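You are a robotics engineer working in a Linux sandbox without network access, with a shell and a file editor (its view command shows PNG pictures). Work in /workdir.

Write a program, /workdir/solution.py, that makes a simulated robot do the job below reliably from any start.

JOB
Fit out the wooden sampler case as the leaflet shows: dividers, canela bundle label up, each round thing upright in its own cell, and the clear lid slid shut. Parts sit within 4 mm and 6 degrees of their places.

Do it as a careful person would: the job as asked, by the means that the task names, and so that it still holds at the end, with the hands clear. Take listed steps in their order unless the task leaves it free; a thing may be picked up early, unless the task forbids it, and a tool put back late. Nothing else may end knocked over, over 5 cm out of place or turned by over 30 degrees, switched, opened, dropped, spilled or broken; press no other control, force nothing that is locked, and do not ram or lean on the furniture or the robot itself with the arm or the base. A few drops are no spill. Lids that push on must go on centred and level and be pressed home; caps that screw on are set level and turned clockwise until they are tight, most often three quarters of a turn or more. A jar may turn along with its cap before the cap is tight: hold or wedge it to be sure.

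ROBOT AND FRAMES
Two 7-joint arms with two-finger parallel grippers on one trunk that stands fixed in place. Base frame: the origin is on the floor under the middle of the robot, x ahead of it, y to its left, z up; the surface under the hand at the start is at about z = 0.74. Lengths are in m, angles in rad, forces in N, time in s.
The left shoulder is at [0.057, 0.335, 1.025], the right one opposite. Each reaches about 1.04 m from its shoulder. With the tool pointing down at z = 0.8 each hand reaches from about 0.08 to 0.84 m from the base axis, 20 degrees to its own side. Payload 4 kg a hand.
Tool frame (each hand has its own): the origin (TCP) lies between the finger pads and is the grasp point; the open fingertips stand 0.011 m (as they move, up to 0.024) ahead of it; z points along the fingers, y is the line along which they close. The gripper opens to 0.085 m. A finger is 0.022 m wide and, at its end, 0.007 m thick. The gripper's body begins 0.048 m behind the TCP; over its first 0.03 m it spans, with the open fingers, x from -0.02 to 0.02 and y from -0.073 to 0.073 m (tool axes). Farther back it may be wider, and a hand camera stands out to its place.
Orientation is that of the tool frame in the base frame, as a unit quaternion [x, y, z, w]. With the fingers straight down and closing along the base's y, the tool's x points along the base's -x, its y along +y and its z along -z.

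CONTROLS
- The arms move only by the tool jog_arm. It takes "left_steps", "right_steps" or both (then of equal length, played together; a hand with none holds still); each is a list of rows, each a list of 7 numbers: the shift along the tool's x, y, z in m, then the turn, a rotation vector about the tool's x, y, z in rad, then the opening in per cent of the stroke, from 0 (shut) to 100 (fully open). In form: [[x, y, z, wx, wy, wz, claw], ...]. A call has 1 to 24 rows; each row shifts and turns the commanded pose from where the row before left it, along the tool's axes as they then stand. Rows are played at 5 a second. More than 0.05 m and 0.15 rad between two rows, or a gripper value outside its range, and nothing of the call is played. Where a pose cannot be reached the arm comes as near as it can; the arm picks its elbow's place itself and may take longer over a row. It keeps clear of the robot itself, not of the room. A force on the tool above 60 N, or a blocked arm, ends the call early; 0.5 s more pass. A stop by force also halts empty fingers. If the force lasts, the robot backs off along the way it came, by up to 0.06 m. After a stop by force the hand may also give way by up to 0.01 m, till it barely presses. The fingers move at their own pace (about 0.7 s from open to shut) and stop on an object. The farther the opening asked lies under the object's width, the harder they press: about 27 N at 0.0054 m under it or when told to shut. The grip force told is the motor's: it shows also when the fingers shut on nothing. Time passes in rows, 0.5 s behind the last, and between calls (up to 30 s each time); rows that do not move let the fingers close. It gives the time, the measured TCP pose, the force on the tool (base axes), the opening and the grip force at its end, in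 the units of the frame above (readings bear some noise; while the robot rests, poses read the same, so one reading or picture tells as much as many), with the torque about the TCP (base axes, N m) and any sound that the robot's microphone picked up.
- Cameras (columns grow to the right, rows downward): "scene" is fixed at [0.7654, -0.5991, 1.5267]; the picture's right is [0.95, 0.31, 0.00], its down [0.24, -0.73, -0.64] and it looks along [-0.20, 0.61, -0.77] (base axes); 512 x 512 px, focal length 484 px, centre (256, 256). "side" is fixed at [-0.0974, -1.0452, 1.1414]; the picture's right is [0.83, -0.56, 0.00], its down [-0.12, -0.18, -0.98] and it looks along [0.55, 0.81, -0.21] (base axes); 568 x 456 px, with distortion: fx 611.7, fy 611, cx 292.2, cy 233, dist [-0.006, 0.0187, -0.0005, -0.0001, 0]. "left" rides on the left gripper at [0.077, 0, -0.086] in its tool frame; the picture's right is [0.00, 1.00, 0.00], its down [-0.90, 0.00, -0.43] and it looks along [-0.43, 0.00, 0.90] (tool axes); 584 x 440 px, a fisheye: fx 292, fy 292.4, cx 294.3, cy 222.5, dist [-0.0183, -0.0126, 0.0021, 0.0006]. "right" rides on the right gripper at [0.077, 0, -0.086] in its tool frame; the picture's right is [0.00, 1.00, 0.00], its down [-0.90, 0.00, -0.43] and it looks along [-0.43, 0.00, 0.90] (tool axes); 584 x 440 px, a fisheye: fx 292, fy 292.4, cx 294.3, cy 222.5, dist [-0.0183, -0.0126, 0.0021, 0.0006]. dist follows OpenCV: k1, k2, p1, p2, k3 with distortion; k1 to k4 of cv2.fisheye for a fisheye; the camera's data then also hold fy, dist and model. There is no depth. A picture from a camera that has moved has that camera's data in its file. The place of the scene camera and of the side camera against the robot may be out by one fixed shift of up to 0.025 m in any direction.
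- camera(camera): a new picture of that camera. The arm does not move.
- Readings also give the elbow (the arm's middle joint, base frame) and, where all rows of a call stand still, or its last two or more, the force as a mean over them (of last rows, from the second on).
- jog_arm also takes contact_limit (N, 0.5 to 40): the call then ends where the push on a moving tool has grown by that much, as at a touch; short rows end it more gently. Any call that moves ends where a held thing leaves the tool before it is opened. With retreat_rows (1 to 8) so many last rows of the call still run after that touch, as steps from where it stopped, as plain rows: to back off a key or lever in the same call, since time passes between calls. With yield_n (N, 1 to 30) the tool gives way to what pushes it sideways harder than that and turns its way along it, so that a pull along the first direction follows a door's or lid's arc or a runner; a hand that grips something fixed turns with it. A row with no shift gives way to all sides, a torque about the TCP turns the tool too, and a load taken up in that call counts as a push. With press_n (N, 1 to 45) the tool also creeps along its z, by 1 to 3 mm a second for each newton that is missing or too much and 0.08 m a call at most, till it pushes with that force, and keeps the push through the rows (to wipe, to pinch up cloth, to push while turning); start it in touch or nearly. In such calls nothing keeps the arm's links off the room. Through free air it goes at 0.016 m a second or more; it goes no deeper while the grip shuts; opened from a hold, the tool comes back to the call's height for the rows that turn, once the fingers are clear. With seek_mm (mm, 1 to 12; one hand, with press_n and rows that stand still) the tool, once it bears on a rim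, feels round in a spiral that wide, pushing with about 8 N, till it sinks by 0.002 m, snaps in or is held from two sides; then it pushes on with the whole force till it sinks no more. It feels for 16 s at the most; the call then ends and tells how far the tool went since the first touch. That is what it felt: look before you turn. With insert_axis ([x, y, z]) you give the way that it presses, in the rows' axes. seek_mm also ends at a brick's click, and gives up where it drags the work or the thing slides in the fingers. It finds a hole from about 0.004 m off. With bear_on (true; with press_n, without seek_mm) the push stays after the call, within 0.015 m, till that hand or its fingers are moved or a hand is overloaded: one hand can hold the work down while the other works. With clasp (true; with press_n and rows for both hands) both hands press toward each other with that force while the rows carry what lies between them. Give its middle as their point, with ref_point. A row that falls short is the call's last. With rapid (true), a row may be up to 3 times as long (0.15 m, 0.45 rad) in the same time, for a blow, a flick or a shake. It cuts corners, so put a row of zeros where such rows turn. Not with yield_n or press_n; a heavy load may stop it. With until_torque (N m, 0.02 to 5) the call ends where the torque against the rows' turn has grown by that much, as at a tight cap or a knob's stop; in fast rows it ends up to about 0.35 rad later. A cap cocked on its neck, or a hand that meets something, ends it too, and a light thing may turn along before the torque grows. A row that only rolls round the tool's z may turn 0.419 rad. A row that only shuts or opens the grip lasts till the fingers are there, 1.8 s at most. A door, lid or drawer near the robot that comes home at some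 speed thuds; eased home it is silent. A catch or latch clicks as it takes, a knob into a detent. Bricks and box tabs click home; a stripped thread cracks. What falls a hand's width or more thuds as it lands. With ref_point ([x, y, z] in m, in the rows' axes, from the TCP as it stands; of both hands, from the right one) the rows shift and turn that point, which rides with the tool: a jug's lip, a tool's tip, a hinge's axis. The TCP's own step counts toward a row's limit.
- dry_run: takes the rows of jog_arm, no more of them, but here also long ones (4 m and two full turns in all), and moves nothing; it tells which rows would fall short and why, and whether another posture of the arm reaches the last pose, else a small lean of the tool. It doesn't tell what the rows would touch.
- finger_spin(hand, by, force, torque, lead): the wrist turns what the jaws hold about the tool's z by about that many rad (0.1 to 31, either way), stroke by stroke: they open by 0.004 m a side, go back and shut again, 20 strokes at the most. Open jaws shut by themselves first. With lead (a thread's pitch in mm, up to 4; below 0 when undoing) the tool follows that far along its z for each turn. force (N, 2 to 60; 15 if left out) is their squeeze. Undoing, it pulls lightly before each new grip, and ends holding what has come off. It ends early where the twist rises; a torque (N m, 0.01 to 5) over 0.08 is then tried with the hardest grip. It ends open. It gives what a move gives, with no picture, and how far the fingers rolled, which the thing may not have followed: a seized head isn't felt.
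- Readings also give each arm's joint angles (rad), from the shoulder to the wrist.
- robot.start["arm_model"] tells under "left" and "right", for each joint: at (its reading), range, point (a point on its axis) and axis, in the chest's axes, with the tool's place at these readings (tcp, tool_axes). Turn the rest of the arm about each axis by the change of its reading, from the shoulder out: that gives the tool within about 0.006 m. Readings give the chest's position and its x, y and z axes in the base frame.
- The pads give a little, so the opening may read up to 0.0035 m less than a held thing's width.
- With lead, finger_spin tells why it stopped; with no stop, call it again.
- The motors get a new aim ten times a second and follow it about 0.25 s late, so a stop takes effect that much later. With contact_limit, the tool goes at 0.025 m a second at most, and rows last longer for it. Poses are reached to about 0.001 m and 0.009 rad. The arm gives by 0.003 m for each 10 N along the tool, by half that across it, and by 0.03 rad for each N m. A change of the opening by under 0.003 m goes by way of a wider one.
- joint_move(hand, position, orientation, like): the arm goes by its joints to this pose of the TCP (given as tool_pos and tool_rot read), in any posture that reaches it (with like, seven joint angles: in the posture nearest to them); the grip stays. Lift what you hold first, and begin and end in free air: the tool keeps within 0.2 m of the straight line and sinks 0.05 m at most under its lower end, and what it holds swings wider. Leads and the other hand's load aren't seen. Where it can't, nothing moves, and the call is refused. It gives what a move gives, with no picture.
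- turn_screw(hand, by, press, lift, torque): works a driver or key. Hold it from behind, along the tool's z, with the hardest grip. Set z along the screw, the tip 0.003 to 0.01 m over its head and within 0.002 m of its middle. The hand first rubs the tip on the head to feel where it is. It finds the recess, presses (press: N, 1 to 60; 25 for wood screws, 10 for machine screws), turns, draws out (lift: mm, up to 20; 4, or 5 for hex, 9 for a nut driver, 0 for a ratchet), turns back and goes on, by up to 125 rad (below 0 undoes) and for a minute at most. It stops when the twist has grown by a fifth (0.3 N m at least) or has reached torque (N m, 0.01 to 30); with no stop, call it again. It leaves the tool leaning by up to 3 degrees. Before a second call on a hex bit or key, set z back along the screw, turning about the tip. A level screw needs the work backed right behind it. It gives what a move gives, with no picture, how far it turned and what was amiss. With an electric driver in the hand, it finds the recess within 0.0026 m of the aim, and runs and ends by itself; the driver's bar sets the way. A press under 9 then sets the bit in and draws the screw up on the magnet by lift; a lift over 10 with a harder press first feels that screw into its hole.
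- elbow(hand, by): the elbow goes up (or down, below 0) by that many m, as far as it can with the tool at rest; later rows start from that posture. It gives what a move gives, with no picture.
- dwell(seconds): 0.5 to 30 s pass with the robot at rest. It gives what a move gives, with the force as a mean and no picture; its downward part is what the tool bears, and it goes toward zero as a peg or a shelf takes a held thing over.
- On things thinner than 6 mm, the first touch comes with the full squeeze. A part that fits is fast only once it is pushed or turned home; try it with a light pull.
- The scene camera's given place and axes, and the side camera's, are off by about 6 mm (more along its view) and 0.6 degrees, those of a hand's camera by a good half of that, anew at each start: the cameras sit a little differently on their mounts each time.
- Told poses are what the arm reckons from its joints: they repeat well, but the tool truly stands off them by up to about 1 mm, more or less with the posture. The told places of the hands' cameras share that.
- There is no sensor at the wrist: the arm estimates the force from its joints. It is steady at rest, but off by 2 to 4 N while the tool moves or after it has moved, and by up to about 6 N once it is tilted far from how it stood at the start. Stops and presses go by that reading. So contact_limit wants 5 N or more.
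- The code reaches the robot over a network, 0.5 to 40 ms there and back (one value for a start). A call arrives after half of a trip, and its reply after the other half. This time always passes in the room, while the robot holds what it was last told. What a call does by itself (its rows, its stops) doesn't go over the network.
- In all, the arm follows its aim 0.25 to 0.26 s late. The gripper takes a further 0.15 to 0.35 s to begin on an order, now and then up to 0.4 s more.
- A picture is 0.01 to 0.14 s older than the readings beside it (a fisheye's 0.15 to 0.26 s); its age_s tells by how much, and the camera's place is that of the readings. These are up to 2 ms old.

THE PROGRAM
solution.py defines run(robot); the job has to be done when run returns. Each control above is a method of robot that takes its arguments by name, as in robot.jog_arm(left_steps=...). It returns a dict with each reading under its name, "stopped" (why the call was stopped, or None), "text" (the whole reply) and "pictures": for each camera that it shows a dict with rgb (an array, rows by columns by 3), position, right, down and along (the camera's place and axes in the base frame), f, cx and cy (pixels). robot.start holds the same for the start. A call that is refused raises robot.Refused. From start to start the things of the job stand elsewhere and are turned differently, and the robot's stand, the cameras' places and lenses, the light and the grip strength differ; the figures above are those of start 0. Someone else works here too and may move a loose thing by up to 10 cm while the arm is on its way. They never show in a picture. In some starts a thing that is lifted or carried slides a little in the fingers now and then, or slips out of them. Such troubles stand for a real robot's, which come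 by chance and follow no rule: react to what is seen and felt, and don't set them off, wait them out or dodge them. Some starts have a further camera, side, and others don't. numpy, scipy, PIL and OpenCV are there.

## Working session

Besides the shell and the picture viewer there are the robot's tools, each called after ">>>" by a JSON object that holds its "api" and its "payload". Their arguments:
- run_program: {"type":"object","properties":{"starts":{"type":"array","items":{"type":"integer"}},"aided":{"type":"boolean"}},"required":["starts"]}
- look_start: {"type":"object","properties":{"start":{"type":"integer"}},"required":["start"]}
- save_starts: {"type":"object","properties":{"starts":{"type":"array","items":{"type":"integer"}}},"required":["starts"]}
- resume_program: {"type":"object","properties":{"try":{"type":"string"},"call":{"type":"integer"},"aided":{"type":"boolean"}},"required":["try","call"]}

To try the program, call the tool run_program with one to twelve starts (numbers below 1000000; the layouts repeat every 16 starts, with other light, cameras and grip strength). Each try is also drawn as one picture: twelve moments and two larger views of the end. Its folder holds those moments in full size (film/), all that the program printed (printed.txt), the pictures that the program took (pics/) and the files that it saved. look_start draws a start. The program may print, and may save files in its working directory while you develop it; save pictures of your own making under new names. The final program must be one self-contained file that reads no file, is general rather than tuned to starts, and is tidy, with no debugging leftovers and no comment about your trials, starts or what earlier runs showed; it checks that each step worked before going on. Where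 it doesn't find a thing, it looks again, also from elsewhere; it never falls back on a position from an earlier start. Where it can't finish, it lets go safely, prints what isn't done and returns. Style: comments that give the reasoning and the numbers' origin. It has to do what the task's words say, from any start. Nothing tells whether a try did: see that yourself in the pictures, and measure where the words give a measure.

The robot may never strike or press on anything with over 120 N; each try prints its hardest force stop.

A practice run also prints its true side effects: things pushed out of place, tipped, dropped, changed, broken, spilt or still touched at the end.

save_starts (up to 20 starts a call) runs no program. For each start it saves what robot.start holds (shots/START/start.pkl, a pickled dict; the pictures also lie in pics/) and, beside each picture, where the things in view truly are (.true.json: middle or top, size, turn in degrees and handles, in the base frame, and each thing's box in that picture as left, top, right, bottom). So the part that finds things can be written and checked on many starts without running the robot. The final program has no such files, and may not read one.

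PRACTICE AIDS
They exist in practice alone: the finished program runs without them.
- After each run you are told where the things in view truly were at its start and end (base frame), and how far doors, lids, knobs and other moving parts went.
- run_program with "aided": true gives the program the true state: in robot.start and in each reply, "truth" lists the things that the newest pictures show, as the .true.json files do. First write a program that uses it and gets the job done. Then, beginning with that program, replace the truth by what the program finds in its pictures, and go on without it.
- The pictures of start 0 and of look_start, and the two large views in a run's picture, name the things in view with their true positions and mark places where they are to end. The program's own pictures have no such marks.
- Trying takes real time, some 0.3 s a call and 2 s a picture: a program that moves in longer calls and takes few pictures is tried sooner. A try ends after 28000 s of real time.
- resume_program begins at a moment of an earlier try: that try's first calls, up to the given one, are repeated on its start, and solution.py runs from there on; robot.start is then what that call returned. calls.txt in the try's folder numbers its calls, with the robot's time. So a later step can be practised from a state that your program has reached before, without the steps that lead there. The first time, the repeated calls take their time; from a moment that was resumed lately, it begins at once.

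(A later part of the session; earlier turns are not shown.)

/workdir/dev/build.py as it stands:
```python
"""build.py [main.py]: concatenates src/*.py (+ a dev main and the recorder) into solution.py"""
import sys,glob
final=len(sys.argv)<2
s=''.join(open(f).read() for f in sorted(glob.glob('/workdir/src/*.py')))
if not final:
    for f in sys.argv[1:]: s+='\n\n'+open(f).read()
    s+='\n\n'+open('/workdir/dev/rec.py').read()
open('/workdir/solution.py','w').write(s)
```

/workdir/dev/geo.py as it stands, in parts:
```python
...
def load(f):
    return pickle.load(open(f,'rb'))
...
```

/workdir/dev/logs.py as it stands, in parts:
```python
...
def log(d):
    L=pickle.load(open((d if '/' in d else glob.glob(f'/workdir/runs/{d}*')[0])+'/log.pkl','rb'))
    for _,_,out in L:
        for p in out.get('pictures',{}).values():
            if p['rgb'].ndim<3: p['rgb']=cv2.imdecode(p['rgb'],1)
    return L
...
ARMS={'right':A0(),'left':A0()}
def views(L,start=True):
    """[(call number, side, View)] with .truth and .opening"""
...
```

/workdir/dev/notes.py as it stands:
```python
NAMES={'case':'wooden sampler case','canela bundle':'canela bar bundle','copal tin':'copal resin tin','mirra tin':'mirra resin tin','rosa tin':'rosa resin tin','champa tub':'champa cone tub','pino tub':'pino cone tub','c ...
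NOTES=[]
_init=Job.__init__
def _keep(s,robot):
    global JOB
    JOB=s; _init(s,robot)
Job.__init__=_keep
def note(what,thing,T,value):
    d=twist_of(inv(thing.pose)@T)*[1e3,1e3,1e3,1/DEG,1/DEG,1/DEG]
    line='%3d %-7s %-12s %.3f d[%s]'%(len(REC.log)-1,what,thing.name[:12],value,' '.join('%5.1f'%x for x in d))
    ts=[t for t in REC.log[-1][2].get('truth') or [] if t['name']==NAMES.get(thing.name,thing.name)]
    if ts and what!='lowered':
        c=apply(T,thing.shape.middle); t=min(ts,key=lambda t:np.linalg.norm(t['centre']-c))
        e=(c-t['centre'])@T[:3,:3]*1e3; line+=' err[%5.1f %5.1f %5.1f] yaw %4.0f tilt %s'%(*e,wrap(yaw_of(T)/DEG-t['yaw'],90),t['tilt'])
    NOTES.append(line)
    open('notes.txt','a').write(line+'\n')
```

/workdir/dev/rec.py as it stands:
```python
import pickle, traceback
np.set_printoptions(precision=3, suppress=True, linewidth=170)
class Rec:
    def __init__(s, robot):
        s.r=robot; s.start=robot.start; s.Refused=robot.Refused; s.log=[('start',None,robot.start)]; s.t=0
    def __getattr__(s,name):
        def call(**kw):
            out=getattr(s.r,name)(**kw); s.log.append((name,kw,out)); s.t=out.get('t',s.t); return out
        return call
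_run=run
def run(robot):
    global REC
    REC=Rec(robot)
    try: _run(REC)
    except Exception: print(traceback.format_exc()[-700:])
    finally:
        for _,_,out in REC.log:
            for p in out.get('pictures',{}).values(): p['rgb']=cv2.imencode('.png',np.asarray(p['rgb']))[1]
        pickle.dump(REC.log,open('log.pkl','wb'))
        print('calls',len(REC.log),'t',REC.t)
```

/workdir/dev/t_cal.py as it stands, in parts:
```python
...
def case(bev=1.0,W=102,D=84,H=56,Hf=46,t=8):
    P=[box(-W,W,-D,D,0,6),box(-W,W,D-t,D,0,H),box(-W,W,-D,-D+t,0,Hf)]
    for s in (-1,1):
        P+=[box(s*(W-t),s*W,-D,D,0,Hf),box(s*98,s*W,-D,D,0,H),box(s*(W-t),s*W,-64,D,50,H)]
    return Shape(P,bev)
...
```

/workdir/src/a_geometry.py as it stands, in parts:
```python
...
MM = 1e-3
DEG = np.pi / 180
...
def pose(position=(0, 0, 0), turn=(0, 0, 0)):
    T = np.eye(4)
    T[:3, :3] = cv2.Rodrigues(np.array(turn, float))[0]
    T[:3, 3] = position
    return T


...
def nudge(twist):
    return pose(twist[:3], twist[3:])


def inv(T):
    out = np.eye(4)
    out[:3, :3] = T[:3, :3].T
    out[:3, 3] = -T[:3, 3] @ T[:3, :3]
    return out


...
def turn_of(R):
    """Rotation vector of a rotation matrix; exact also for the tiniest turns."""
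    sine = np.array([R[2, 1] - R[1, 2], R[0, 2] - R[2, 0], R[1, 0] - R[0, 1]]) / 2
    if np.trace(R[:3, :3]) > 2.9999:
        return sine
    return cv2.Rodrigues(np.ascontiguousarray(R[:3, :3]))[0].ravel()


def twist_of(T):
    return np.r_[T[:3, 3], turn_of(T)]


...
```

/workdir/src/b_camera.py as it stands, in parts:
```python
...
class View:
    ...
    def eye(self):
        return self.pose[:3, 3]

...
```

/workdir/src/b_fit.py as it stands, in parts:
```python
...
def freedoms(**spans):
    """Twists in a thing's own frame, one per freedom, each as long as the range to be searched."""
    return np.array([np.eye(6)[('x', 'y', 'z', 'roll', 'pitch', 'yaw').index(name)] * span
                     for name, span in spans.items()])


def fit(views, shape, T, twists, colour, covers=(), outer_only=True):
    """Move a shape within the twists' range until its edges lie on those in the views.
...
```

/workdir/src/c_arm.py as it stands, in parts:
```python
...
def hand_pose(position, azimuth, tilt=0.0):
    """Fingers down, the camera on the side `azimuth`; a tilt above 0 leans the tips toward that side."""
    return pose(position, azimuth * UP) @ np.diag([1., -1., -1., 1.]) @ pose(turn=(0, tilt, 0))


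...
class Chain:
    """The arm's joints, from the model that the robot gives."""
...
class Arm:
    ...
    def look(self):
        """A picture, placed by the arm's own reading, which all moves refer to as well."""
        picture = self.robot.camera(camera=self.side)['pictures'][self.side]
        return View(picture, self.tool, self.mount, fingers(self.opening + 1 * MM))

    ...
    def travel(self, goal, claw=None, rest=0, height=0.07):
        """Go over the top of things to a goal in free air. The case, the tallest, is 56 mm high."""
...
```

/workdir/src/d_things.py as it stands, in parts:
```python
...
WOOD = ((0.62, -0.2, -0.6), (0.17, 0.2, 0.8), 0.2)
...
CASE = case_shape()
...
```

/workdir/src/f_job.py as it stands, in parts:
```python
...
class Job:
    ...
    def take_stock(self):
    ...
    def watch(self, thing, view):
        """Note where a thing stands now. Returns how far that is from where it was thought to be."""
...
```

View /tmp/m.png

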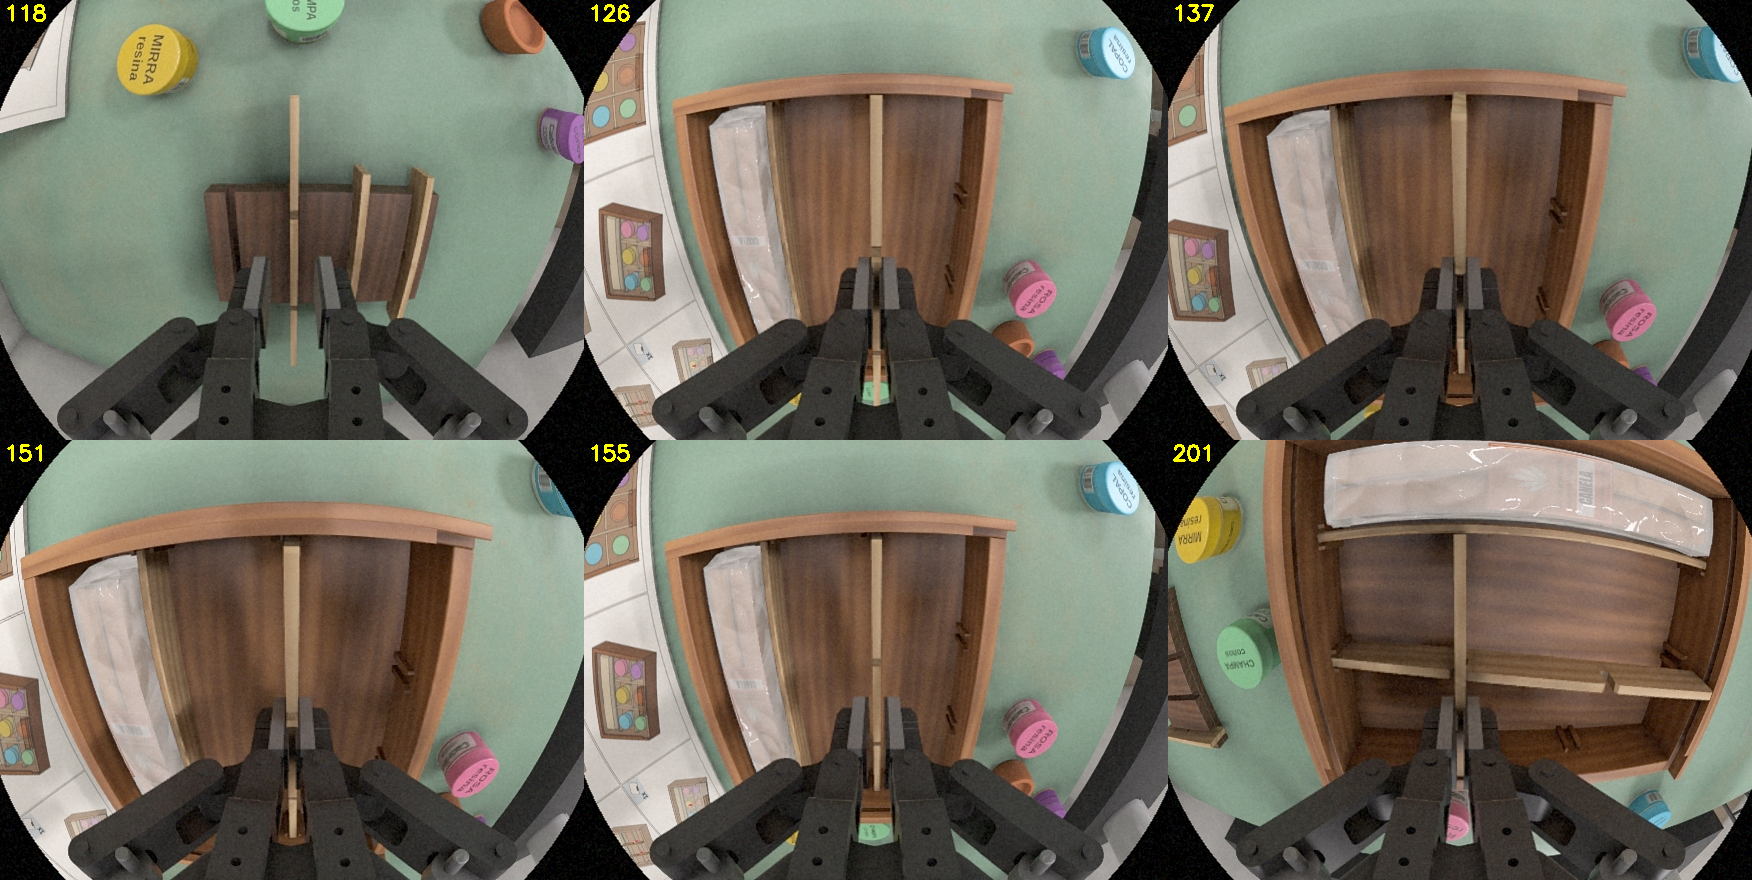

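```bash
cd /workdir; cat > dev/a.py <<'E'
from logs import *
L=log('010'); h='left'; ch=Chain(L[0][2],h)
rd=lambda r:pose(r[h+'_tool_pos'],Rot.from_quat(r[h+'_tool_rot']).as_rotvec())
aim=rd(L[0][2]); q0=np.array(L[0][2][h+'_joint angles'])
for i,(n,kw,r) in enumerate(L[:200]):
    if n=='joint_move' and kw['hand']==h: aim=pose(kw['position'],Rot.from_quat(kw['orientation']).as_rotvec())
    if n=='jog_arm' and h+'_steps' in kw:
        for row in kw[h+'_steps']: aim=aim@nudge(np.array(row[:6]))
        T=rd(r); q=np.array(r[h+'_joint angles'])
        if r['stopped']: aim=T
        e=twist_of(inv(aim)@T)*1e3
        if 84<i<134 or 165<i<190: print(i,len(kw[h+'_steps']),'dq',np.round((q-q0)*1e3).astype(int),'err',np.round(e,1),'cmd',np.round(np.array(kw[h+'_steps'])[:,:6].sum(0)*1e3,1))
        q0=q
E
python3 dev/a.py
```

```text
85 6 dq [  4  16   5   9   5 -25  -4] err [-0.2  0.2 -0.5 -1.2 -4.3  1.6] cmd [-0.  0. 10.  0.  0.  0.]
86 1 dq [ 0  2  0 -4  0  2  0] err [ 0.4 -0.6 -0.4 -1.2 -4.3  1.6] cmd [0. 0. 0. 0. 0. 0.]
87 4 dq [ -7 -35 -12 -10  -9  47   7] err [-0.1 -0.4 -0.6 -1.2 -4.3  1.6] cmd [  0.  -0. -20.   0.   0.   0.]
88 15 dq [ 516  199  -26 -559    6  356 -328] err [ 0.1 -0.6 -0.8  1.4  1.4  0. ] cmd [295.1  -9.9 -32.2  -1.4  -1.4 112. ]
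89 3 dq [ 0 -2  0  6  0 -5 -2] err [-0.2 -0.3 -0.6  5.7  2.8  0. ] cmd [-0.1  0.6  0.8 -1.4 -1.4 -0. ]
90 3 dq [  2   7   0 -16  -2  17   2] err [-0.2 -0.4 -0.7 -0.   0.   0. ] cmd [ 0.3 -0.3 -0.1 -4.2 -1.4 -0. ]
92 3 dq [ -2  -7   0  16   2 -15  -2] err [-0.1 -0.  -0.5  1.4  1.4  1.3] cmd [-0.2 -0.1  0.1  5.7  2.8 -1.3]
93 3 dq [ 0  0  0 -2  0  0  0] err [ 0.   0.3 -0.3  2.8  2.8  2.6] cmd [-0.1 -0.3 -0.1 -1.4 -1.4 -1.3]
94 3 dq [  2   7  -2 -18  -2  19   4] err [ 0.1 -0.2 -0.6 -1.4  1.4  3.9] cmd [-0.1 -0.3 -0.2 -1.4 -1.4 -1.3]
95 3 dq [  0  -7   4  20   0 -21 -11] err [-0.  -0.1  0.1 -0.   2.8 -3.3] cmd [-0.   0.6  0.3  4.2  1.4 -1.3]
96 3 dq [-2  0 -4 -2  2  2  7] err [-0.2  0.  -0.5  4.2  4.2 -2.1] cmd [ 0.1 -0.1 -0.6 -1.4 -1.4  7.2]
97 5 dq [  2  31   5  28   7 -58  -5] err [-0.1  0.4 -0.1  1.4  1.4  1.3] cmd [ 0.  -0.1 27.1 -0.   2.8 -3.3]
98 3 dq [ 0  4  2 -5  0  2  0] err [ 0.5 -0.1  0.3  2.8  2.8  2.6] cmd [ 0.1 -0.4  0.1 -1.4 -1.4 -1.3]
99 3 dq [ -2   3  -2 -11  -2  14   2] err [ 0.3 -0.1  0.3 -2.8  2.8  2.4] cmd [-0.6  0.6 -0.3 -1.4 -1.4 -1.3]
101 3 dq [ 4 -5  4  9  3 -9 -6] err [-0.3 -0.4 -0.1 -1.4 -1.4  0.6] cmd [ 0.2 -0.2 -0.   5.7  0.   0.4]
102 3 dq [ 2  0  0  0  0  0 -1] err [-0.1  0.  -0.4  0.  -5.7 -1.3] cmd [ 0.6  0.3  0.5 -1.4  4.2  1.8]
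103 3 dq [-7  2 -5  2 -5 -3  5] err [-0.1  0.4  0.4 -1.4 -1.4 -3.1] cmd [-0.2 -0.4  0.3 -1.4  4.2  1.8]
104 3 dq [ 0  2  0 -6  0  5  2] err [-0.1 -0.3  0.3 -2.8  2.8 -5. ] cmd [-0.1 -0.4 -0.8  1.4 -4.2  1.9]
105 3 dq [ 5 -4  3  4  7  0  1] err [-0.2 -0.2  0.   0.  -0.   1.7] cmd [ 0.   0.7  0.2  1.4 -4.2  1.9]
106 3 dq [ 2  0  2  0 -2 -2 -8] err [-0.4 -0.  -0.1  1.4 -4.2 -0.2] cmd [ 0.1 -0.1  0.3 -2.8  2.8 -6.6]
107 3 dq [ -6  12  -2   9  -1 -21   3] err [-0.5 -0.4  0.3  1.4 -1.4 -0.6] cmd [ 0.1 -0.1  8.2 -1.4  4.2  1.9]
108 3 dq [ 0  0 -2 -2  0  0  0] err [-0.5 -0.7  0.7  1.4  1.4 -1.1] cmd [ 0.1  0.4 -0.4 -0.  -2.8  0.4]
109 3 dq [ 0 -3  0  2  0  4  0] err [-0.2  0.5  0.2  0.   5.6 -1.5] cmd [ 0.   0.3 -0.4 -0.  -2.8  0.4]
110 3 dq [ 6  3  6 -4  5  1 -3] err [-0.3  0.4  0.7  1.5  1.4 -0.5] cmd [-0.3 -1.2  0.6  1.4 -4.2  0.4]
111 4 dq [ 0  4  0  0  0 -3 -2] err [-0.3  0.2  1.   2.9 -2.8 -2.4] cmd [ 0.   0.1  2.  -1.4  4.2 -1. ]
113 1 dq [0 0 0 0 0 0 0] err [-0.3  0.1  0.7  2.9 -2.8 -2.4] cmd [0. 0. 0. 0. 0. 0.]
114 4 dq [ -2 -30  -6 -21  -7  49   5] err [-0.2  0.1  0.6  2.9 -2.8 -2.4] cmd [ -0.    0.  -23.4   0.    0.    0. ]
115 1 dq [ 0  2  0 -2  0  1  0] err [-0.2  0.1  0.6  2.9 -2.8 -2.4] cmd [0. 0. 0. 0. 0. 0.]
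117 14 dq [-545 -288  -15  669    3 -373  300] err [-0.8 -0.1  0.4 -1.7  4.2  2.8] cmd [-292.    49.2    8.1    1.4    1.5 -115.5]
119 4 dq [ 18  35  17  19  23 -56 -17] err [ 0.1 -0.1  0.4  1.6 -4.2  2.7] cmd [-0.3  0.6 21.   0.   0.   8.6]
120 3 dq [-9  3 -7 -5 -7  5 10] err [ 0.1 -0.3  0.8 -1.3 -1.5  4. ] cmd [-0.1  0.1 -0.4 -1.6  4.2 -2.7]
121 7 dq [  7  28  11  12  12 -40  -8] err [-0.1 -0.   0.6 -1.3 -1.5  4. ] cmd [-0.1 -0.  16.   0.   0.   0. ]
122 1 dq [-2  0  0  0  0  0  0] err [-0.1 -0.   0.5 -1.3 -1.5  4. ] cmd [0. 0. 0. 0. 0. 0.]
123 4 dq [ -9 -35 -16 -16 -12  51  10] err [ 0.1 -1.   0.4 -1.3 -1.5  4. ] cmd [  0.1   0.  -20.    0.    0.    0. ]
124 15 dq [ 564  138   -2 -441  -19  293 -372] err [-0.2  0.1  0.4  2.8  2.8 -2.4] cmd [289.   12.  -30.8   1.4  -4.3 109.6]
125 3 dq [  0   6  -2 -14  -4  16   4] err [-0.3 -0.1  0.4 -2.8  2.8 -3.3] cmd [ 0.2 -0.1 -0.4 -2.8 -2.8  2.4]
127 3 dq [  7  -4   7   7   9 -11  -9] err [-0.6 -0.9  0.4  4.2 -1.4 -4.5] cmd [ 0.7 -0.  -0.1  5.7 -0.  -0.3]
128 3 dq [-7  4 -8 -7 -7 11 14] err [-0.1 -0.1  0.5 -1.4 -1.4  5.7] cmd [ 0.3  0.9  0.  -7.1  4.3  1.2]
129 3 dq [  0  -6   3  10   0 -14 -12] err [-0.6 -0.9  0.3  1.4  4.2 -1.1] cmd [ -0.5  -0.8  -0.1   5.7   0.  -10.1]
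130 3 dq [  9   6   2 -10   5  16   0] err [-0.4 -0.4  0.2  1.4 -1.4  0.5] cmd [ 0.5  0.9  0.1 -2.8 -5.7  6.8]
131 3 dq [-9  0 -5  1 -5 -2  7] err [-0.4  0.1  0.  -4.3 -1.4  2.2] cmd [-0.1 -0.5  0.1  0.   5.7 -1.7]
132 3 dq [  2  -4   3   7   0 -14  -9] err [ 0.1 -0.1 -0.2 -1.4  4.2 -4.6] cmd [-0.  -0.5  0.1  5.7  0.  -1.7]
133 5 dq [ -5  31   4  27   9 -61   2] err [-0.7 -0.8 -2.1  4.2  9.9 -1.2] cmd [-0.5  0.2 27.  -4.3 -1.4  2.2]
166 4 dq [-16 -40 -21 -14 -16  56  14] err [ 0.1 -0.6 -1.2 -2.8 -0.1 -2.3] cmd [ -0.1  -0.1 -20.    0.    0.    0. ]
167 19 dq [  809    91   386  -392  -380   281 -1695] err [ 0.5  0.3 -1.7 -2.  -4.  -4.7] cmd [  190.7   164.3   -33.8    -7.2     3.2 -1481.7]
168 3 dq [-2  2 -3  5  3 -7  7] err [  0.2  -0.3  -1.5  -4.  -10.    0.6] cmd [-0.5 -0.3  1.7  2.   4.   4.7]
169 3 dq [ 10  -4   8   5   4 -11 -15] err [ 0.8 -0.  -2.3 -2.  -4.  -4. ] cmd [ 0.4  0.6 -0.3  2.   6.  -5.3]
170 3 dq [-2 -2 -3  5  1 -3  7] err [ 0.8 -0.4 -1.8 -0.   4.   1.3] cmd [-0.7 -0.3  0.8 -2.  -6.   4.7]
171 3 dq [ -6   6  -4 -10  -8  14   0] err [ 0.2  0.2 -1.4 -2.  -2.  -3.4] cmd [ 0.   0.4 -0.5 -2.  -8.  -5.3]
172 3 dq [-2 -2 -1 -2  3  1  8] err [-0.  -0.1 -2.1 -4.  -6.   1.9] cmd [ 0.6 -0.6 -0.5  2.   6.   4.7]
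173 3 dq [  7   2   5   2   2  -5 -12] err [ 0.5  0.6 -2.1 -4.  -4.  -0.8] cmd [ 0.3  0.4  0.7  2.   4.  -5.3]
175 3 dq [-2 -2  0  3  0 -3  2] err [ 0.5 -0.1 -2.  -4.  -2.  -4. ] cmd [-0.1 -0.7  0.  -0.  -2.   3.2]
176 3 dq [ 0  2 -2 -3  2  1  5] err [ 0.9  0.6 -1.7 -4.  -0.   2.8] cmd [-0.   0.7 -0.1 -0.  -2.   3.2]
177 3 dq [ 0 -2  2  3 -2  0 -5] err [ 0.5  0.1 -1.9 -4.   2.  -0.4] cmd [-0.3 -0.7 -0.4  0.  -2.  -6.8]
178 3 dq [0 0 0 0 0 0 0] err [ 0.1 -0.6 -2.1 -4.   4.  -3.6] cmd [ 0.4  0.5  0.2  0.  -2.   3.2]
179 3 dq [  0   7   0 -15   0  16  -2] err [ 0.3  0.2 -2.3  2.  -2.  -6.9] cmd [ 0.4  0.6  0.2  0.  -2.   3.2]
180 3 dq [-10  -7  -9  12  -4 -14  18] err [ 1.  -0.  -2.5 -6.  -4.  -2.1] cmd [-0.1 -0.8  0.1 -6.   6.   3.2]
181 5 dq [  0  33  -2  19  -7 -56  -6] err [ 0.6  0.4 -5.1 -8.  -0.1 -3.2] cmd [ 0.2  0.2 24.7  2.  -2.  -6.9]
182 3 dq [ 7 17  6 -2  4 -5 -5] err [ 0.8 -0.2 -2.1 -4.  -4.  -6.4] cmd [-0.6 -0.4  5.1  8.   0.1  3.2]
183 3 dq [ 0 -5 -2 -1  3  7  4] err [ 0.5  0.1 -2.5  0.  -6.   0.4] cmd [-0.1  0.6 -3.1 -4.   4.   3.2]
184 3 dq [  0  -3   2  12  -1 -17  -4] err [ 0.4 -0.3 -1.9 -0.  -2.  -2.8] cmd [ 0.3 -0.4  0.4 -4.   2.  -6.8]
185 3 dq [ 0  0  0 -5  0  5 -2] err [ 1.  -0.6 -2.2 -0.   2.  -6.1] cmd [ 0.1  0.4 -0.6  0.  -4.   3.2]
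186 3 dq [-9  1 -9 -7 -4  9 14] err [ 1.4  0.2 -2.8 -6.  -2.  -1.3] cmd [-0.6  0.3  0.2  0.  -4.   3.2]
188 3 dq [ 9  2  7  0  5  0 -8] err [ 1.   0.1 -2.2 -2.  -4.   0.7] cmd [ 0.2 -0.7  0.6  6.   4.  -2. ]
189 3 dq [0 0 0 0 0 0 0] err [ 0.5  0.1 -1.8  2.  -6.   2.7] cmd [ 0.4  0.1 -0.6 -4.   2.  -2. ]
```

```bash
cd /workdir; cat > dev/a.py <<'E'
from logs import *
L=log('010')
Q=np.array([r['left_joint angles'] for n,kw,r in L if 'left_joint angles' in r])
for j in range(7):
    q=np.unique(Q[:,j]); D=np.linspace(.0012,.004,200000); c=np.abs(np.exp(2j*np.pi*q[None]/D[:,None]).mean(1)); print(j,D[c.argmax()],c.max(),len(q))
print(L[130][2]['text'])
E
python3 dev/a.py
cat > dev/m_steps.py <<'E'
def run(robot):
    job=Job(robot); job.take_stock(); arm=job.left; case=job.room.case
    arm.travel(case.pose@hand_pose((0.015,-0.021,0.095),0),claw=0.02,rest=2)
    v=arm.look(); job.watch(case,v)
    for axis,step in ((0,0.3e-3),(1,0.3e-3),(5,2e-3),(2,2e-3)):
        for s in [1]*6+[-1]*6:
            arm.run([arm.aim@nudge(np.eye(6)[axis]*step*s)],rest=2); arm.look()
    pickle.dump((arm.mount,case.pose),open('state.pkl','wb'))
E
python3 dev/build.py dev/notes.py dev/m_steps.py
```

```text
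0 0.0017454707273536368 0.5144782789601439 120
1 0.002341551707758539 0.5130296786052886 137
2 0.00234160770803854 0.5606758525377088 92
3 0.0023415377076885383 0.514175850349039 172
4 0.0023416917084585426 0.5276746528550905 104
5 0.0023417477087385435 0.567511903586292 178
6 0.0023416777083885417 0.5838847747405858 154
t: 185.3
left_tool_pos: [0.5227, -0.0017, 0.8364]
left_tool_rot: [-0.706, 0.708, 0.002, 0.002]
left_ft_force: [-2.4, 1.8, -1.3]
left_mean force: [-2.24, 1.62, -0.9]
left_moment: [-0.16, -0.31, 0.05]
left_opening: 0.0042
left_grip_force: 35.5
left_joint angles: [0.487, 0.833, -0.26, 1.318, 0.23, 1.025, 0.789]
left_elbow: [0.3368, 0.19, 1.309]
right_tool_pos: [0.4002, -0.4192, 1.0506]
right_tool_rot: [1.0, -0.001, -0.002, -0.001]
right_ft_force: [-0.9, -0.3, 0.5]
right_mean force: [-1.08, -0.53, 0.39]
right_moment: [0.04, 0.02, 0.03]
right_opening: 0.0847
right_grip_force: 0.1
right_joint angles: [-0.119, 0.115, 0.162, 1.723, -0.021, 1.309, 0.284]
right_elbow: [0.1081, -0.3411, 1.4431]
left joints allow a turn about the tool's z of: [2.793, -4.538]
chest position: [-0.0, 0.0001, 1.0248]
chest axes: [[1.0, 0.0, 0.0], [0.0, 1.0, 0.0], [0.0, 0.0, 1.0]]
```

>>> {"api": "run_program", "payload": {"starts": [55]}}

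```text
start 55: the program ran to its end; ended at 102 s after 123 calls; force stops 0; side effects: none; picture: runs/011_start55/film.png
truly, at the start (base frame, m): wooden sampler case middle [0.545, 0.013, 0.768], turned -90.0 degrees; plain long divider middle [0.552, 0.307, 0.76], turned -84.0 degrees; slotted long divider middle [0.516, 0.303, 0.76], turned -84.0 degrees; short divider middle [0.48, 0.299, 0.76], turned -84.0 degrees; short divider middle [0.445, 0.295, 0.76], turned -84.0 degrees; copal resin tin middle [0.362, -0.132, 0.756], turned -39.0 degrees; mirra resin tin middle [0.602, 0.194, 0.756], turned 81.0 degrees; rosa resin tin middle [0.4, 0.059, 0.756], turned 62.0 degrees; champa cone tub middle [0.527, 0.162, 0.758], turned 95.0 degrees; clay cone burner middle [0.395, 0.128, 0.755], turned -72.0 degrees; pino cone tub middle [0.327, 0.186, 0.758], turned 129.0 degrees; canela bar bundle middle [0.512, -0.146, 0.757], turned -86.0 degrees; clear sliding lid middle [0.517, -0.338, 0.749], turned 178.0 degrees; divider holder middle [0.498, 0.301, 0.748], turned -84.0 degrees; leaflet middle [0.784, 0.013, 0.873], turned -90.0 degrees
truly, at the end (base frame, m): wooden sampler case middle [0.545, 0.013, 0.768], turned -90.0 degrees; plain long divider middle [0.552, 0.307, 0.76], turned -84.0 degrees; slotted long divider middle [0.516, 0.303, 0.76], turned -84.0 degrees; short divider middle [0.48, 0.299, 0.76], turned -84.0 degrees; short divider middle [0.445, 0.295, 0.76], turned -84.0 degrees; copal resin tin middle [0.362, -0.132, 0.756], turned -39.0 degrees; mirra resin tin middle [0.602, 0.194, 0.756], turned 81.0 degrees; rosa resin tin middle [0.4, 0.059, 0.756], turned 62.0 degrees; champa cone tub middle [0.527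, 0.162, 0.758], turned 95.0 degrees; clay cone burner middle [0.395, 0.128, 0.755], turned -72.0 degrees; pino cone tub middle [0.327, 0.186, 0.758], turned 129.0 degrees; canela bar bundle middle [0.512, -0.146, 0.757], turned -86.0 degrees; clear sliding lid middle [0.517, -0.338, 0.749], turned 178.0 degrees; leaflet middle [0.784, 0.013, 0.873], turned -90.0 degrees; divider holder middle [0.498, 0.301, 0.748], turned -84.0 degrees; rosa bar bundle middle [0.413, -0.737, 0.753], turned -90.0 degrees
case [np.float64(0.74), np.float64(0.89)]
case [np.float64(1.0), np.float64(0.88)]
misfit 0.0376943212958654
calls 124 t 102.4
```

```bash
cd /workdir; cat > dev/a.py <<'E'
from logs import *
L=log('011'); h='left'; V=[v for v in views(L,False)][-49:]
m,C=pickle.load(open('/workdir/runs/011_start55/state.pkl','rb')); ARMS[h].mount[:]=m
T0=V[0].tool.copy(); cmd=np.zeros(6); ref=None
for k,v in enumerate(V):
    if k: cmd+=np.array(L[v.n-1][1]['left_steps'])[:,:6].sum(0)
    rd=twist_of(inv(T0)@v.tool)
    tool=v.tool; T=C
    for it in range(2): T,a=fit([v],CASE,T,freedoms(x=MM,y=MM,z=MM,roll=.004,pitch=.004,yaw=.004),WOOD,(),False)
    true=C@inv(T)@v.tool
    if ref is None: ref=true
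    e=twist_of(inv(ref)@true)
    tip=lambda e:(e+np.r_[np.cross(e[3:],(0,0,.04)),0,0,0])*1e3
    f=lambda e:' '.join('%5.1f'%x for x in tip(e))
    print('cmd',f(cmd),'| read',f(rd),'| seen',f(e),np.round(np.array(L[v.n-1][2]['left_joint angles'])/DEG*10).astype(int))
E
python3 dev/a.py
```

```text
cmd   0.0   0.0   0.0   0.0   0.0   0.0 | read   0.0   0.0   0.0   0.0   0.0   0.0 | seen   0.0   0.0   0.0   0.0   0.0   0.0 [ 228  496 -248  750  218  603  392]
cmd   0.3   0.0   0.0   0.0   0.0   0.0 | read  -0.0  -0.1  -0.2   0.0   0.0   0.0 | seen   0.1   0.0  -0.2   1.4   0.2  -0.6 [ 228  496 -248  750  218  603  392]
cmd   0.6   0.0   0.0   0.0   0.0   0.0 | read  -0.0   0.0  -0.2   0.0   0.0   0.0 | seen   0.0  -0.0  -0.2   0.3  -0.1  -0.5 [ 228  496 -248  750  218  603  392]
cmd   0.9   0.0   0.0   0.0   0.0   0.0 | read   1.2  -0.0   0.5   0.0   0.0   0.0 | seen   1.2  -0.4   0.4  -4.3  -0.6  -1.0 [ 230  497 -248  748  218  603  392]
cmd   1.2   0.0   0.0   0.0   0.0   0.0 | read   1.3  -0.1   0.3   0.0   0.0   0.0 | seen   1.3  -0.7  -0.0  -8.0  -1.7  -2.1 [ 230  497 -248  748  218  603  392]
cmd   1.5   0.0   0.0   0.0   0.0   0.0 | read   1.3  -0.1   0.3   0.0   0.0   0.0 | seen   1.2  -0.5   0.1  -4.9  -1.7  -1.6 [ 230  497 -248  748  218  603  392]
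cmd   1.8   0.0   0.0   0.0   0.0   0.0 | read   1.3  -0.1   0.3   0.0   0.0   0.0 | seen   1.3  -0.5   0.2  -4.4  -2.1  -1.5 [ 230  497 -248  748  218  603  392]
cmd   1.5   0.0   0.0   0.0   0.0   0.0 | read   1.3  -0.1   0.3   0.0   0.0   0.0 | seen   1.3  -0.4   0.2  -4.3  -2.4  -2.0 [ 230  497 -248  748  218  603  392]
cmd   1.2   0.0   0.0   0.0   0.0   0.0 | read   1.3  -0.1   0.3   0.0   0.0   0.0 | seen   1.3  -0.5   0.2  -4.9  -1.6  -2.4 [ 230  497 -248  748  218  603  392]
cmd   0.9   0.0   0.0   0.0   0.0   0.0 | read   1.3  -0.1   0.3   0.0   0.0   0.0 | seen   1.3  -0.5   0.1  -4.6  -2.2  -1.6 [ 230  497 -248  748  218  603  392]
cmd   0.6   0.0   0.0   0.0   0.0   0.0 | read   1.3  -0.1   0.3   0.0   0.0   0.0 | seen   1.3  -0.4   0.2  -4.7  -1.2  -2.0 [ 230  497 -248  748  218  603  392]
cmd   0.3   0.0   0.0   0.0   0.0   0.0 | read   0.4  -0.7   0.4   0.0   0.0   0.0 | seen   0.5  -0.9   0.1  -3.5  -2.3  -2.1 [ 229  497 -248  749  218  603  393]
cmd   0.0   0.0   0.0   0.0   0.0   0.0 | read   0.4  -0.7   0.4   0.0   0.0   0.0 | seen   0.4  -0.8   0.3  -2.3  -3.2  -1.8 [ 229  497 -248  749  218  603  393]
cmd   0.0   0.3   0.0   0.0   0.0   0.0 | read  -0.3   0.2   0.3   0.0   0.0   0.0 | seen  -0.3   0.1   0.4  -1.7  -0.9   0.1 [ 228  496 -248  751  218  602  392]
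cmd   0.0   0.6   0.0   0.0   0.0   0.0 | read  -0.2   0.2   0.4   0.0   0.0   0.0 | seen  -0.2   0.1   0.4  -1.8  -0.6  -0.1 [ 228  496 -248  751  218  602  392]
cmd   0.0   0.9   0.0   0.0   0.0   0.0 | read  -0.2   0.2   0.4   0.0   0.0   0.0 | seen  -0.2   0.1   0.4  -0.5  -0.3  -0.2 [ 228  496 -248  751  218  602  392]
cmd   0.0   1.2   0.0   0.0   0.0   0.0 | read  -0.2   0.2   0.4   0.0   0.0   0.0 | seen  -0.2   0.1   0.4  -1.0   0.2  -0.5 [ 228  496 -248  751  218  602  392]
cmd   0.0   1.5   0.0   0.0   0.0   0.0 | read   0.3   1.6   0.2   0.0   0.0   0.0 | seen   0.3   1.5   0.3  -0.5   1.5  -0.6 [ 229  495 -248  754  218  601  390]
cmd   0.0   1.8   0.0   0.0   0.0   0.0 | read   0.3   1.6   0.3   0.0   0.0   0.0 | seen   0.2   1.5   0.4  -0.4  -0.2  -0.1 [ 229  495 -248  754  218  601  390]
cmd   0.0   1.5   0.0   0.0   0.0   0.0 | read   0.3   1.6   0.3   0.0   0.0   0.0 | seen   0.2   1.5   0.4  -0.5   1.1  -0.6 [ 229  495 -248  754  218  601  390]
cmd   0.0   1.2   0.0   0.0   0.0   0.0 | read   0.3   1.6   0.3   0.0   0.0   0.0 | seen   0.2   1.5   0.4  -0.8   0.3  -0.4 [ 229  495 -248  754  218  601  390]
cmd   0.0   0.9   0.0   0.0   0.0   0.0 | read  -0.3   0.5   0.5   0.0   0.0   0.0 | seen  -0.2   0.1   0.3  -3.6   1.0  -0.5 [ 228  496 -248  751  218  602  392]
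cmd   0.0   0.6   0.0   0.0   0.0   0.0 | read  -0.3   0.4   0.4   0.0   0.0   0.0 | seen  -0.2   0.1   0.3  -2.1  -0.9  -0.5 [ 228  496 -248  751  218  602  392]
cmd   0.0   0.3   0.0   0.0   0.0   0.0 | read  -0.3   0.4   0.4   0.0   0.0   0.0 | seen  -0.2   0.2   0.4  -0.7  -0.0  -0.4 [ 228  496 -248  751  218  602  392]
cmd   0.0   0.0   0.0   0.0   0.0   0.0 | read  -0.0  -0.4  -0.1   0.0   0.0   0.0 | seen   0.1  -0.2   0.4   1.7  -0.0  -0.2 [ 228  496 -248  750  218  603  392]
cmd   0.0   0.0   0.0   0.0   0.0   2.0 | read   0.1  -0.5  -0.2   0.0   0.0   0.0 | seen   0.1  -0.5   0.0  -1.8   0.3  -0.3 [ 228  496 -248  750  218  603  392]
cmd   0.0   0.0   0.0   0.0   0.0   4.0 | read  -0.0  -0.5  -0.2   0.0   0.0   0.0 | seen   0.1  -0.4   0.1  -1.1   0.0  -0.3 [ 228  496 -248  750  218  603  392]
cmd   0.0   0.0   0.0   0.0   0.0   6.0 | read  -0.0  -0.5  -0.1   0.0  -0.0   8.5 | seen   0.1  -0.5   0.1  -1.0   0.5   8.2 [ 228  497 -249  750  219  603  397]
cmd   0.0   0.0   0.0   0.0   0.0   8.0 | read   0.1  -0.5  -0.2   0.0  -0.0   8.5 | seen   0.1  -0.5   0.1  -0.6   0.5   8.6 [ 228  496 -249  750  219  603  397]
cmd   0.0   0.0   0.0   0.0   0.0  10.0 | read   0.1  -0.4  -0.2   0.0  -0.0   8.5 | seen   0.1  -0.8  -0.1  -6.2   0.7   8.5 [ 228  496 -249  750  219  603  397]
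cmd   0.0   0.0   0.0   0.0   0.0  12.0 | read   0.1  -0.5  -0.2   0.0  -0.0   8.5 | seen   0.0  -0.4   0.1   0.2  -0.5   8.5 [ 228  496 -249  750  219  603  397]
cmd   0.0   0.0   0.0   0.0   0.0  10.0 | read  -0.0  -0.5  -0.2   0.0  -0.0   8.5 | seen   0.1  -0.4   0.1  -0.7  -0.0   8.4 [ 228  496 -249  750  219  603  397]
cmd   0.0   0.0   0.0   0.0   0.0   8.0 | read   0.1  -0.4  -0.2   0.0  -0.0   8.5 | seen   0.1  -0.7  -0.1  -5.7  -0.2   8.8 [ 228  496 -249  750  219  603  397]
cmd   0.0   0.0   0.0   0.0   0.0   6.0 | read   0.1  -0.5  -0.2   0.0  -0.0   8.5 | seen   0.1  -0.4   0.2  -0.2   0.5   8.0 [ 228  496 -249  750  219  603  397]
cmd   0.0   0.0   0.0   0.0   0.0   4.0 | read   0.1  -0.5  -0.2   0.0  -0.0   8.5 | seen   0.1  -0.4   0.2  -0.1   0.1   8.5 [ 228  496 -249  750  219  603  397]
cmd   0.0   0.0   0.0   0.0   0.0   2.0 | read  -0.0  -0.5  -0.2   0.0  -0.0   8.5 | seen   0.0  -0.4   0.2  -0.3   0.3   8.8 [ 228  496 -249  750  219  603  397]
cmd   0.0   0.0   0.0   0.0   0.0   0.0 | read   0.1  -0.5  -0.3   0.0   0.0   0.0 | seen   0.1  -0.5   0.0  -1.8   0.1  -0.3 [ 229  496 -248  750  218  603  392]
cmd   0.0   0.0   2.0   0.0   0.0   0.0 | read   0.0  -0.4   2.3   0.0   0.0   0.0 | seen  -0.2  -0.4   2.2  -1.0   2.0   1.2 [ 229  498 -247  751  218  601  392]
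cmd   0.0   0.0   4.0   0.0   0.0   0.0 | read   0.2  -0.5   4.1   0.0   0.0   0.0 | seen   0.1  -0.3   4.1  -1.0  -0.2  -1.3 [ 229  499 -247  752  219  598  392]
cmd   0.0   0.0   6.0   0.0   0.0   0.0 | read   0.1  -0.2   6.2   0.0   0.0   0.0 | seen   0.1  -0.3   6.1   0.0   0.0  -0.4 [ 229  501 -246  753  220  596  391]
cmd   0.0   0.0   8.0   0.0   0.0   0.0 | read   0.2  -0.5   8.0   0.0   0.0   0.0 | seen   0.2  -0.2   8.1   0.1   0.2  -1.7 [ 229  502 -245  754  220  593  391]
cmd   0.0   0.0  10.0   0.0   0.0   0.0 | read   0.1  -0.0  10.3   0.0   0.0   0.0 | seen   0.2  -0.3  10.0  -3.9  -0.5  -2.4 [ 230  504 -245  755  221  591  390]
cmd   0.0   0.0  12.0   0.0   0.0   0.0 | read   0.2  -0.3  12.2   0.0   0.0   0.0 | seen   0.0  -0.5  12.0  -6.1   1.2   0.0 [ 230  505 -244  756  221  588  389]
cmd   0.0   0.0  10.0   0.0   0.0   0.0 | read   0.0  -0.4  10.1   0.0   0.0   0.0 | seen   0.2  -1.0   9.2 -12.7  -1.0  -1.4 [ 230  503 -245  755  221  591  390]
cmd   0.0   0.0   8.0   0.0   0.0   0.0 | read   0.0  -0.4   8.0   0.0   0.0   0.0 | seen   0.2  -0.3   8.0   0.7   1.0  -0.5 [ 229  502 -245  754  220  593  391]
cmd   0.0   0.0   6.0   0.0   0.0   0.0 | read   0.2  -0.4   6.1   0.0   0.0   0.0 | seen   0.2  -0.7   5.7  -6.2   1.0  -0.5 [ 229  500 -246  753  219  595  391]
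cmd   0.0   0.0   4.0   0.0   0.0   0.0 | read  -0.1  -0.3   4.1   0.0   0.0   0.0 | seen  -0.2  -0.6   3.7  -5.7   0.2   1.8 [ 229  499 -246  752  219  598  392]
cmd   0.0   0.0   2.0   0.0   0.0   0.0 | read   0.1  -0.2   2.0   0.0   0.0   0.0 | seen  -0.1  -0.4   1.9  -1.6   0.7   0.2 [ 229  497 -247  751  218  600  392]
cmd   0.0   0.0   0.0   0.0   0.0   0.0 | read   0.0  -0.1   0.2   0.0   0.0   0.0 | seen   0.1  -0.3   0.1   0.1   0.1  -0.1 [ 229  496 -247  750  218  603  393]
```

```bash
cd /workdir; cat > dev/a.py <<'E'
from logs import *
L=log('010'); h='left'
rd=lambda r:pose(r[h+'_tool_pos'],Rot.from_quat(r[h+'_tool_rot']).as_rotvec())
aim=rd(L[0][2]); A=[];R=[];Q=[];N=[]
for i,(n,kw,r) in enumerate(L):
    if n=='joint_move' and kw['hand']==h: aim=pose(kw['position'],Rot.from_quat(kw['orientation']).as_rotvec())
    if n=='jog_arm' and h+'_steps' in kw:
        for row in kw[h+'_steps']: aim=aim@nudge(np.array(row[:6]))
        if r['stopped']: aim=rd(r)
        if not R or np.abs(twist_of(inv(R[-1])@rd(r))).max()>4e-4: A.append(aim); R.append(rd(r)); Q.append(r[h+'_joint angles']); N.append(i)
R=np.array(R); A=np.array(A); print(len(R))
def per(x,lo,hi):
    D=np.linspace(lo,hi,40000); c=np.abs(np.exp(2j*np.pi*x[None]/D[:,None]).mean(1)); return '%.4f %.2f'%(D[c.argmax()],c.max())
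for j in range(3): print('pos',j,per(R[:,j,3]*1e3,.5,2.5))
E=Rot.from_matrix(R[:,:3,:3]).as_euler('xyz',degrees=True); E[:,0]%=360
for j in range(3): print('eul',j,per(E[:,j],.3,1))
# small steps in the tool frame
D=np.array([twist_of(inv(a)@b) for a,b in zip(R,R[1:])])*1e3; small=np.abs(D[:,:3]).max(1)<4
D=D[small]; print(len(D))
for j in range(6): print(j,np.histogram(np.abs(D[:,j]),np.arange(0,2.5,.2) if j<3 else np.arange(0,14,1.))[0])
for a,r,n in list(zip(A,R,N))[150:175]:
    f=lambda T:np.r_[T[:3,3]*1e3,Rot.from_matrix(T[:3,:3]).as_euler('xyz',degrees=True)%360]
    print(n,np.round(f(a),2),np.round(f(r),2))
E
python3 dev/a.py
```

```text
297
pos 0 2.3282 0.24
pos 1 2.4314 0.29
pos 2 2.2533 0.20
eul 0 1.0000 0.46
eul 1 1.0000 0.40
eul 2 0.4772 0.42
220
0 [83 31 29 26 20 14  7  3  2  2  1  0]
1 [77 27 14 26 29 21 14  6  5  0  0  0]
2 [78 45 18 20 17 20 10  4  1  3  1  2]
3 [63 27 19 12 14 15 10 16 12  7 10  2  7]
4 [73 25 15 17 16 14  9 14 13 12  2  4  3]
5 [74 27 15  4  5  5 10 20 31 12 13  3  0]
248 [495.6  -18.1  803.16 180.     0.   359.95] [497.3  -17.9  803.   180.11   0.34   0.  ]
249 [495.55 -19.   802.19 179.89 359.66 359.94] [497.5  -19.4  801.9  179.77 359.77   0.  ]
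250 [495.31 -18.4  784.33 180.11 359.89 359.92] [497.3  -18.8  784.2  180.     0.34   0.  ]
252 [495.31 -18.4  784.33 180.11 359.89 359.92] [497.4  -18.7  784.2  180.     0.34   0.11]
253 [495.31 -18.4  829.27 180.11 359.89 359.92] [497.5  -18.5  829.3  180.     0.23   0.11]
254 [495.31 -18.4  829.27 180.11 359.89 359.92] [497.4  -18.5  828.9  180.     0.34   0.11]
256 [ 410.  380. 1050.  180.    0.    0.] [ 411.5   378.6  1050.9   180.      0.23    0.11]
302 [601.94 194.09 820.89 180.     0.   330.  ] [603.3  194.   820.4  179.97   0.11 329.98]
304 [601.97 193.47 799.89 180.     0.   330.  ] [603.   193.2  799.1  180.05   0.25 329.98]
305 [600.93 193.75 800.68 179.95 359.75 330.02] [602.4  193.7  800.1  179.97   0.11 329.98]
306 [600.5  193.52 800.47 179.98 359.64 330.04] [601.8  192.9  800.2  179.97   0.11 329.98]
307 [600.66 194.09 800.16 180.01 359.53 330.05] [602.2  193.6  799.4  179.98 359.64 329.98]
308 [600.43 193.96 800.66 180.03 359.89 330.07] [601.3  193.9  800.3  179.97   0.11 329.98]
309 [601.1  193.53 800.25 180.06 359.78 330.09] [602.4  193.6  799.3  179.97   0.11 329.98]
310 [601.1  193.53 786.25 180.06 359.78 330.09] [602.5  193.4  785.5  179.97   0.11 329.98]
311 [601.1  193.53 786.25 180.06 359.78 330.09] [602.5  193.4  785.8  179.97   0.11 330.34]
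312 [601.1  193.53 806.25 180.06 359.78 330.09] [602.4  192.7  805.8  179.97   0.11 330.34]
313 [549.51  12.33 845.8  180.     0.     0.17] [550.8   11.7  845.   180.34   0.34   0.  ]
314 [548.21  12.96 846.59 179.66 359.66   0.34] [550.2   12.3  845.9  180.   359.89   0.46]
315 [547.52  13.   846.49 179.66 359.77   0.06] [549.3   12.9  845.7  179.54   0.11 360.  ]
316 [547.72  12.42 846.59 180.11 359.66   0.23] [548.8   11.9  845.8  180.   359.89   0.46]
317 [548.44  12.85 846.6  180.11 359.77 359.94] [550.2   12.5  845.4  180.   359.89   0.  ]
318 [547.74  12.68 847.   180.11 359.89   0.11] [549.9   11.4  846.5  180.   359.89   0.  ]
319 [547.35  13.6  846.31 180.11   0.     0.28] [548.9   13.2  845.6  180.34   0.23   0.46]
321 [547.38  13.62 846.5  179.77 359.77 359.86] [548.8   13.2  845.6  180.   359.89   0.  ]
```

```bash
cd /workdir; cat > dev/a.py <<'E'
from logs import *
def seqs(run):
  L=log(run)
  for h in('left','right'):
    rd=lambda r:pose(r[h+'_tool_pos'],Rot.from_quat(r[h+'_tool_rot']).as_rotvec())
    aim=rd(L[0][2]); S=[]; first=aim
    for i,(n,kw,r) in enumerate(L):
        if n=='joint_move' and kw['hand']==h:
            yield first,S; S=[]; first=aim=pose(kw['position'],Rot.from_quat(kw['orientation']).as_rotvec()); print('joint_move err',twist_of(inv(aim)@rd(r))*1e3)
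        if n=='jog_arm' and h+'_steps' in kw:
            P=[]
            for row in kw[h+'_steps']: aim=aim@nudge(np.array(row[:6])); P.append(aim)
            if r['stopped']: break
            S.append((i,P,rd(r)))
    yield first,S
SQ=[s for run in('010','011') for s in seqs(run) if len(s[1])>5]
def model(first,S,qp,qr,kind):
    cur=first; out=[]
    q=np.array([qp]*3+[qr]*3)
    for i,P,rd in S:
        for T in P:
            if kind=='none': cur=T
            elif kind=='tool': cur=cur@nudge(np.round(twist_of(inv(cur)@T)/q)*q)
            elif kind=='base':
                d=np.r_[T[:3,3]-cur[:3,3],turn_of(T@inv(cur))]; d=np.round(d/q)*q; p=cur[:3,3]+d[:3]; cur=pose(turn=d[3:])@cur; cur[:3,3]=p
            elif kind=='eul':
                e=np.round(Rot.from_matrix(T[:3,:3]).as_euler('xyz')/qr)*qr; cur=pose(np.round(T[:3,3]/qp)*qp,Rot.from_euler('xyz',e).as_rotvec())
            elif kind=='rv':
                e=np.round(turn_of(T)/qr)*qr; cur=pose(np.round(T[:3,3]/qp)*qp,e)
        out.append(twist_of(inv(cur)@rd))
    return np.array(out)*1e3
for kind in('none','tool','base','eul','rv'):
    for qp,qr in((.001,.5*DEG),(.0008,.008))[:1 if kind=='none' else 2]:
        print(kind,qp,np.concatenate([model(f,S,qp,qr,kind) for f,S in SQ]).std(0))
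E
python3 dev/a.py
```

```text
joint_move err [ 0.4   -0.4   -0.6    1.414 -1.414  2.829]
joint_move err [-0.1 -0.5 -0.5 -4.  -0.   2. ]
joint_move err [ 0.   0.  -0.5 -4.  -4.  -2. ]
joint_move err [-0.2   -0.2    0.    -1.414  4.243  2.829]
joint_move err [ 0.  -0.2  0.1 -2.  -0.   2. ]
joint_move err [ 0.5  0.1 -0.2  0.   2.   2. ]
none 0.001 [0.653 0.77  2.945 3.823 3.571 2.631]
tool 0.001 [0.753 0.813 2.944 4.136 3.926 3.559]
tool 0.0008 [0.702 0.783 2.931 4.467 3.849 3.737]
base 0.001 [0.703 0.786 2.938 3.993 3.998 3.57 ]
base 0.0008 [0.72  0.806 2.906 4.427 4.075 3.732]
eul 0.001 [0.703 0.786 2.938 4.177 3.841 3.542]
eul 0.0008 [0.709 0.785 3.001 4.333 3.794 3.731]
rv 0.001 [0.704 0.785 2.938 4.127 3.932 3.32 ]
rv 0.0008 [0.707 0.785 3.001 4.114 4.148 3.108]
```

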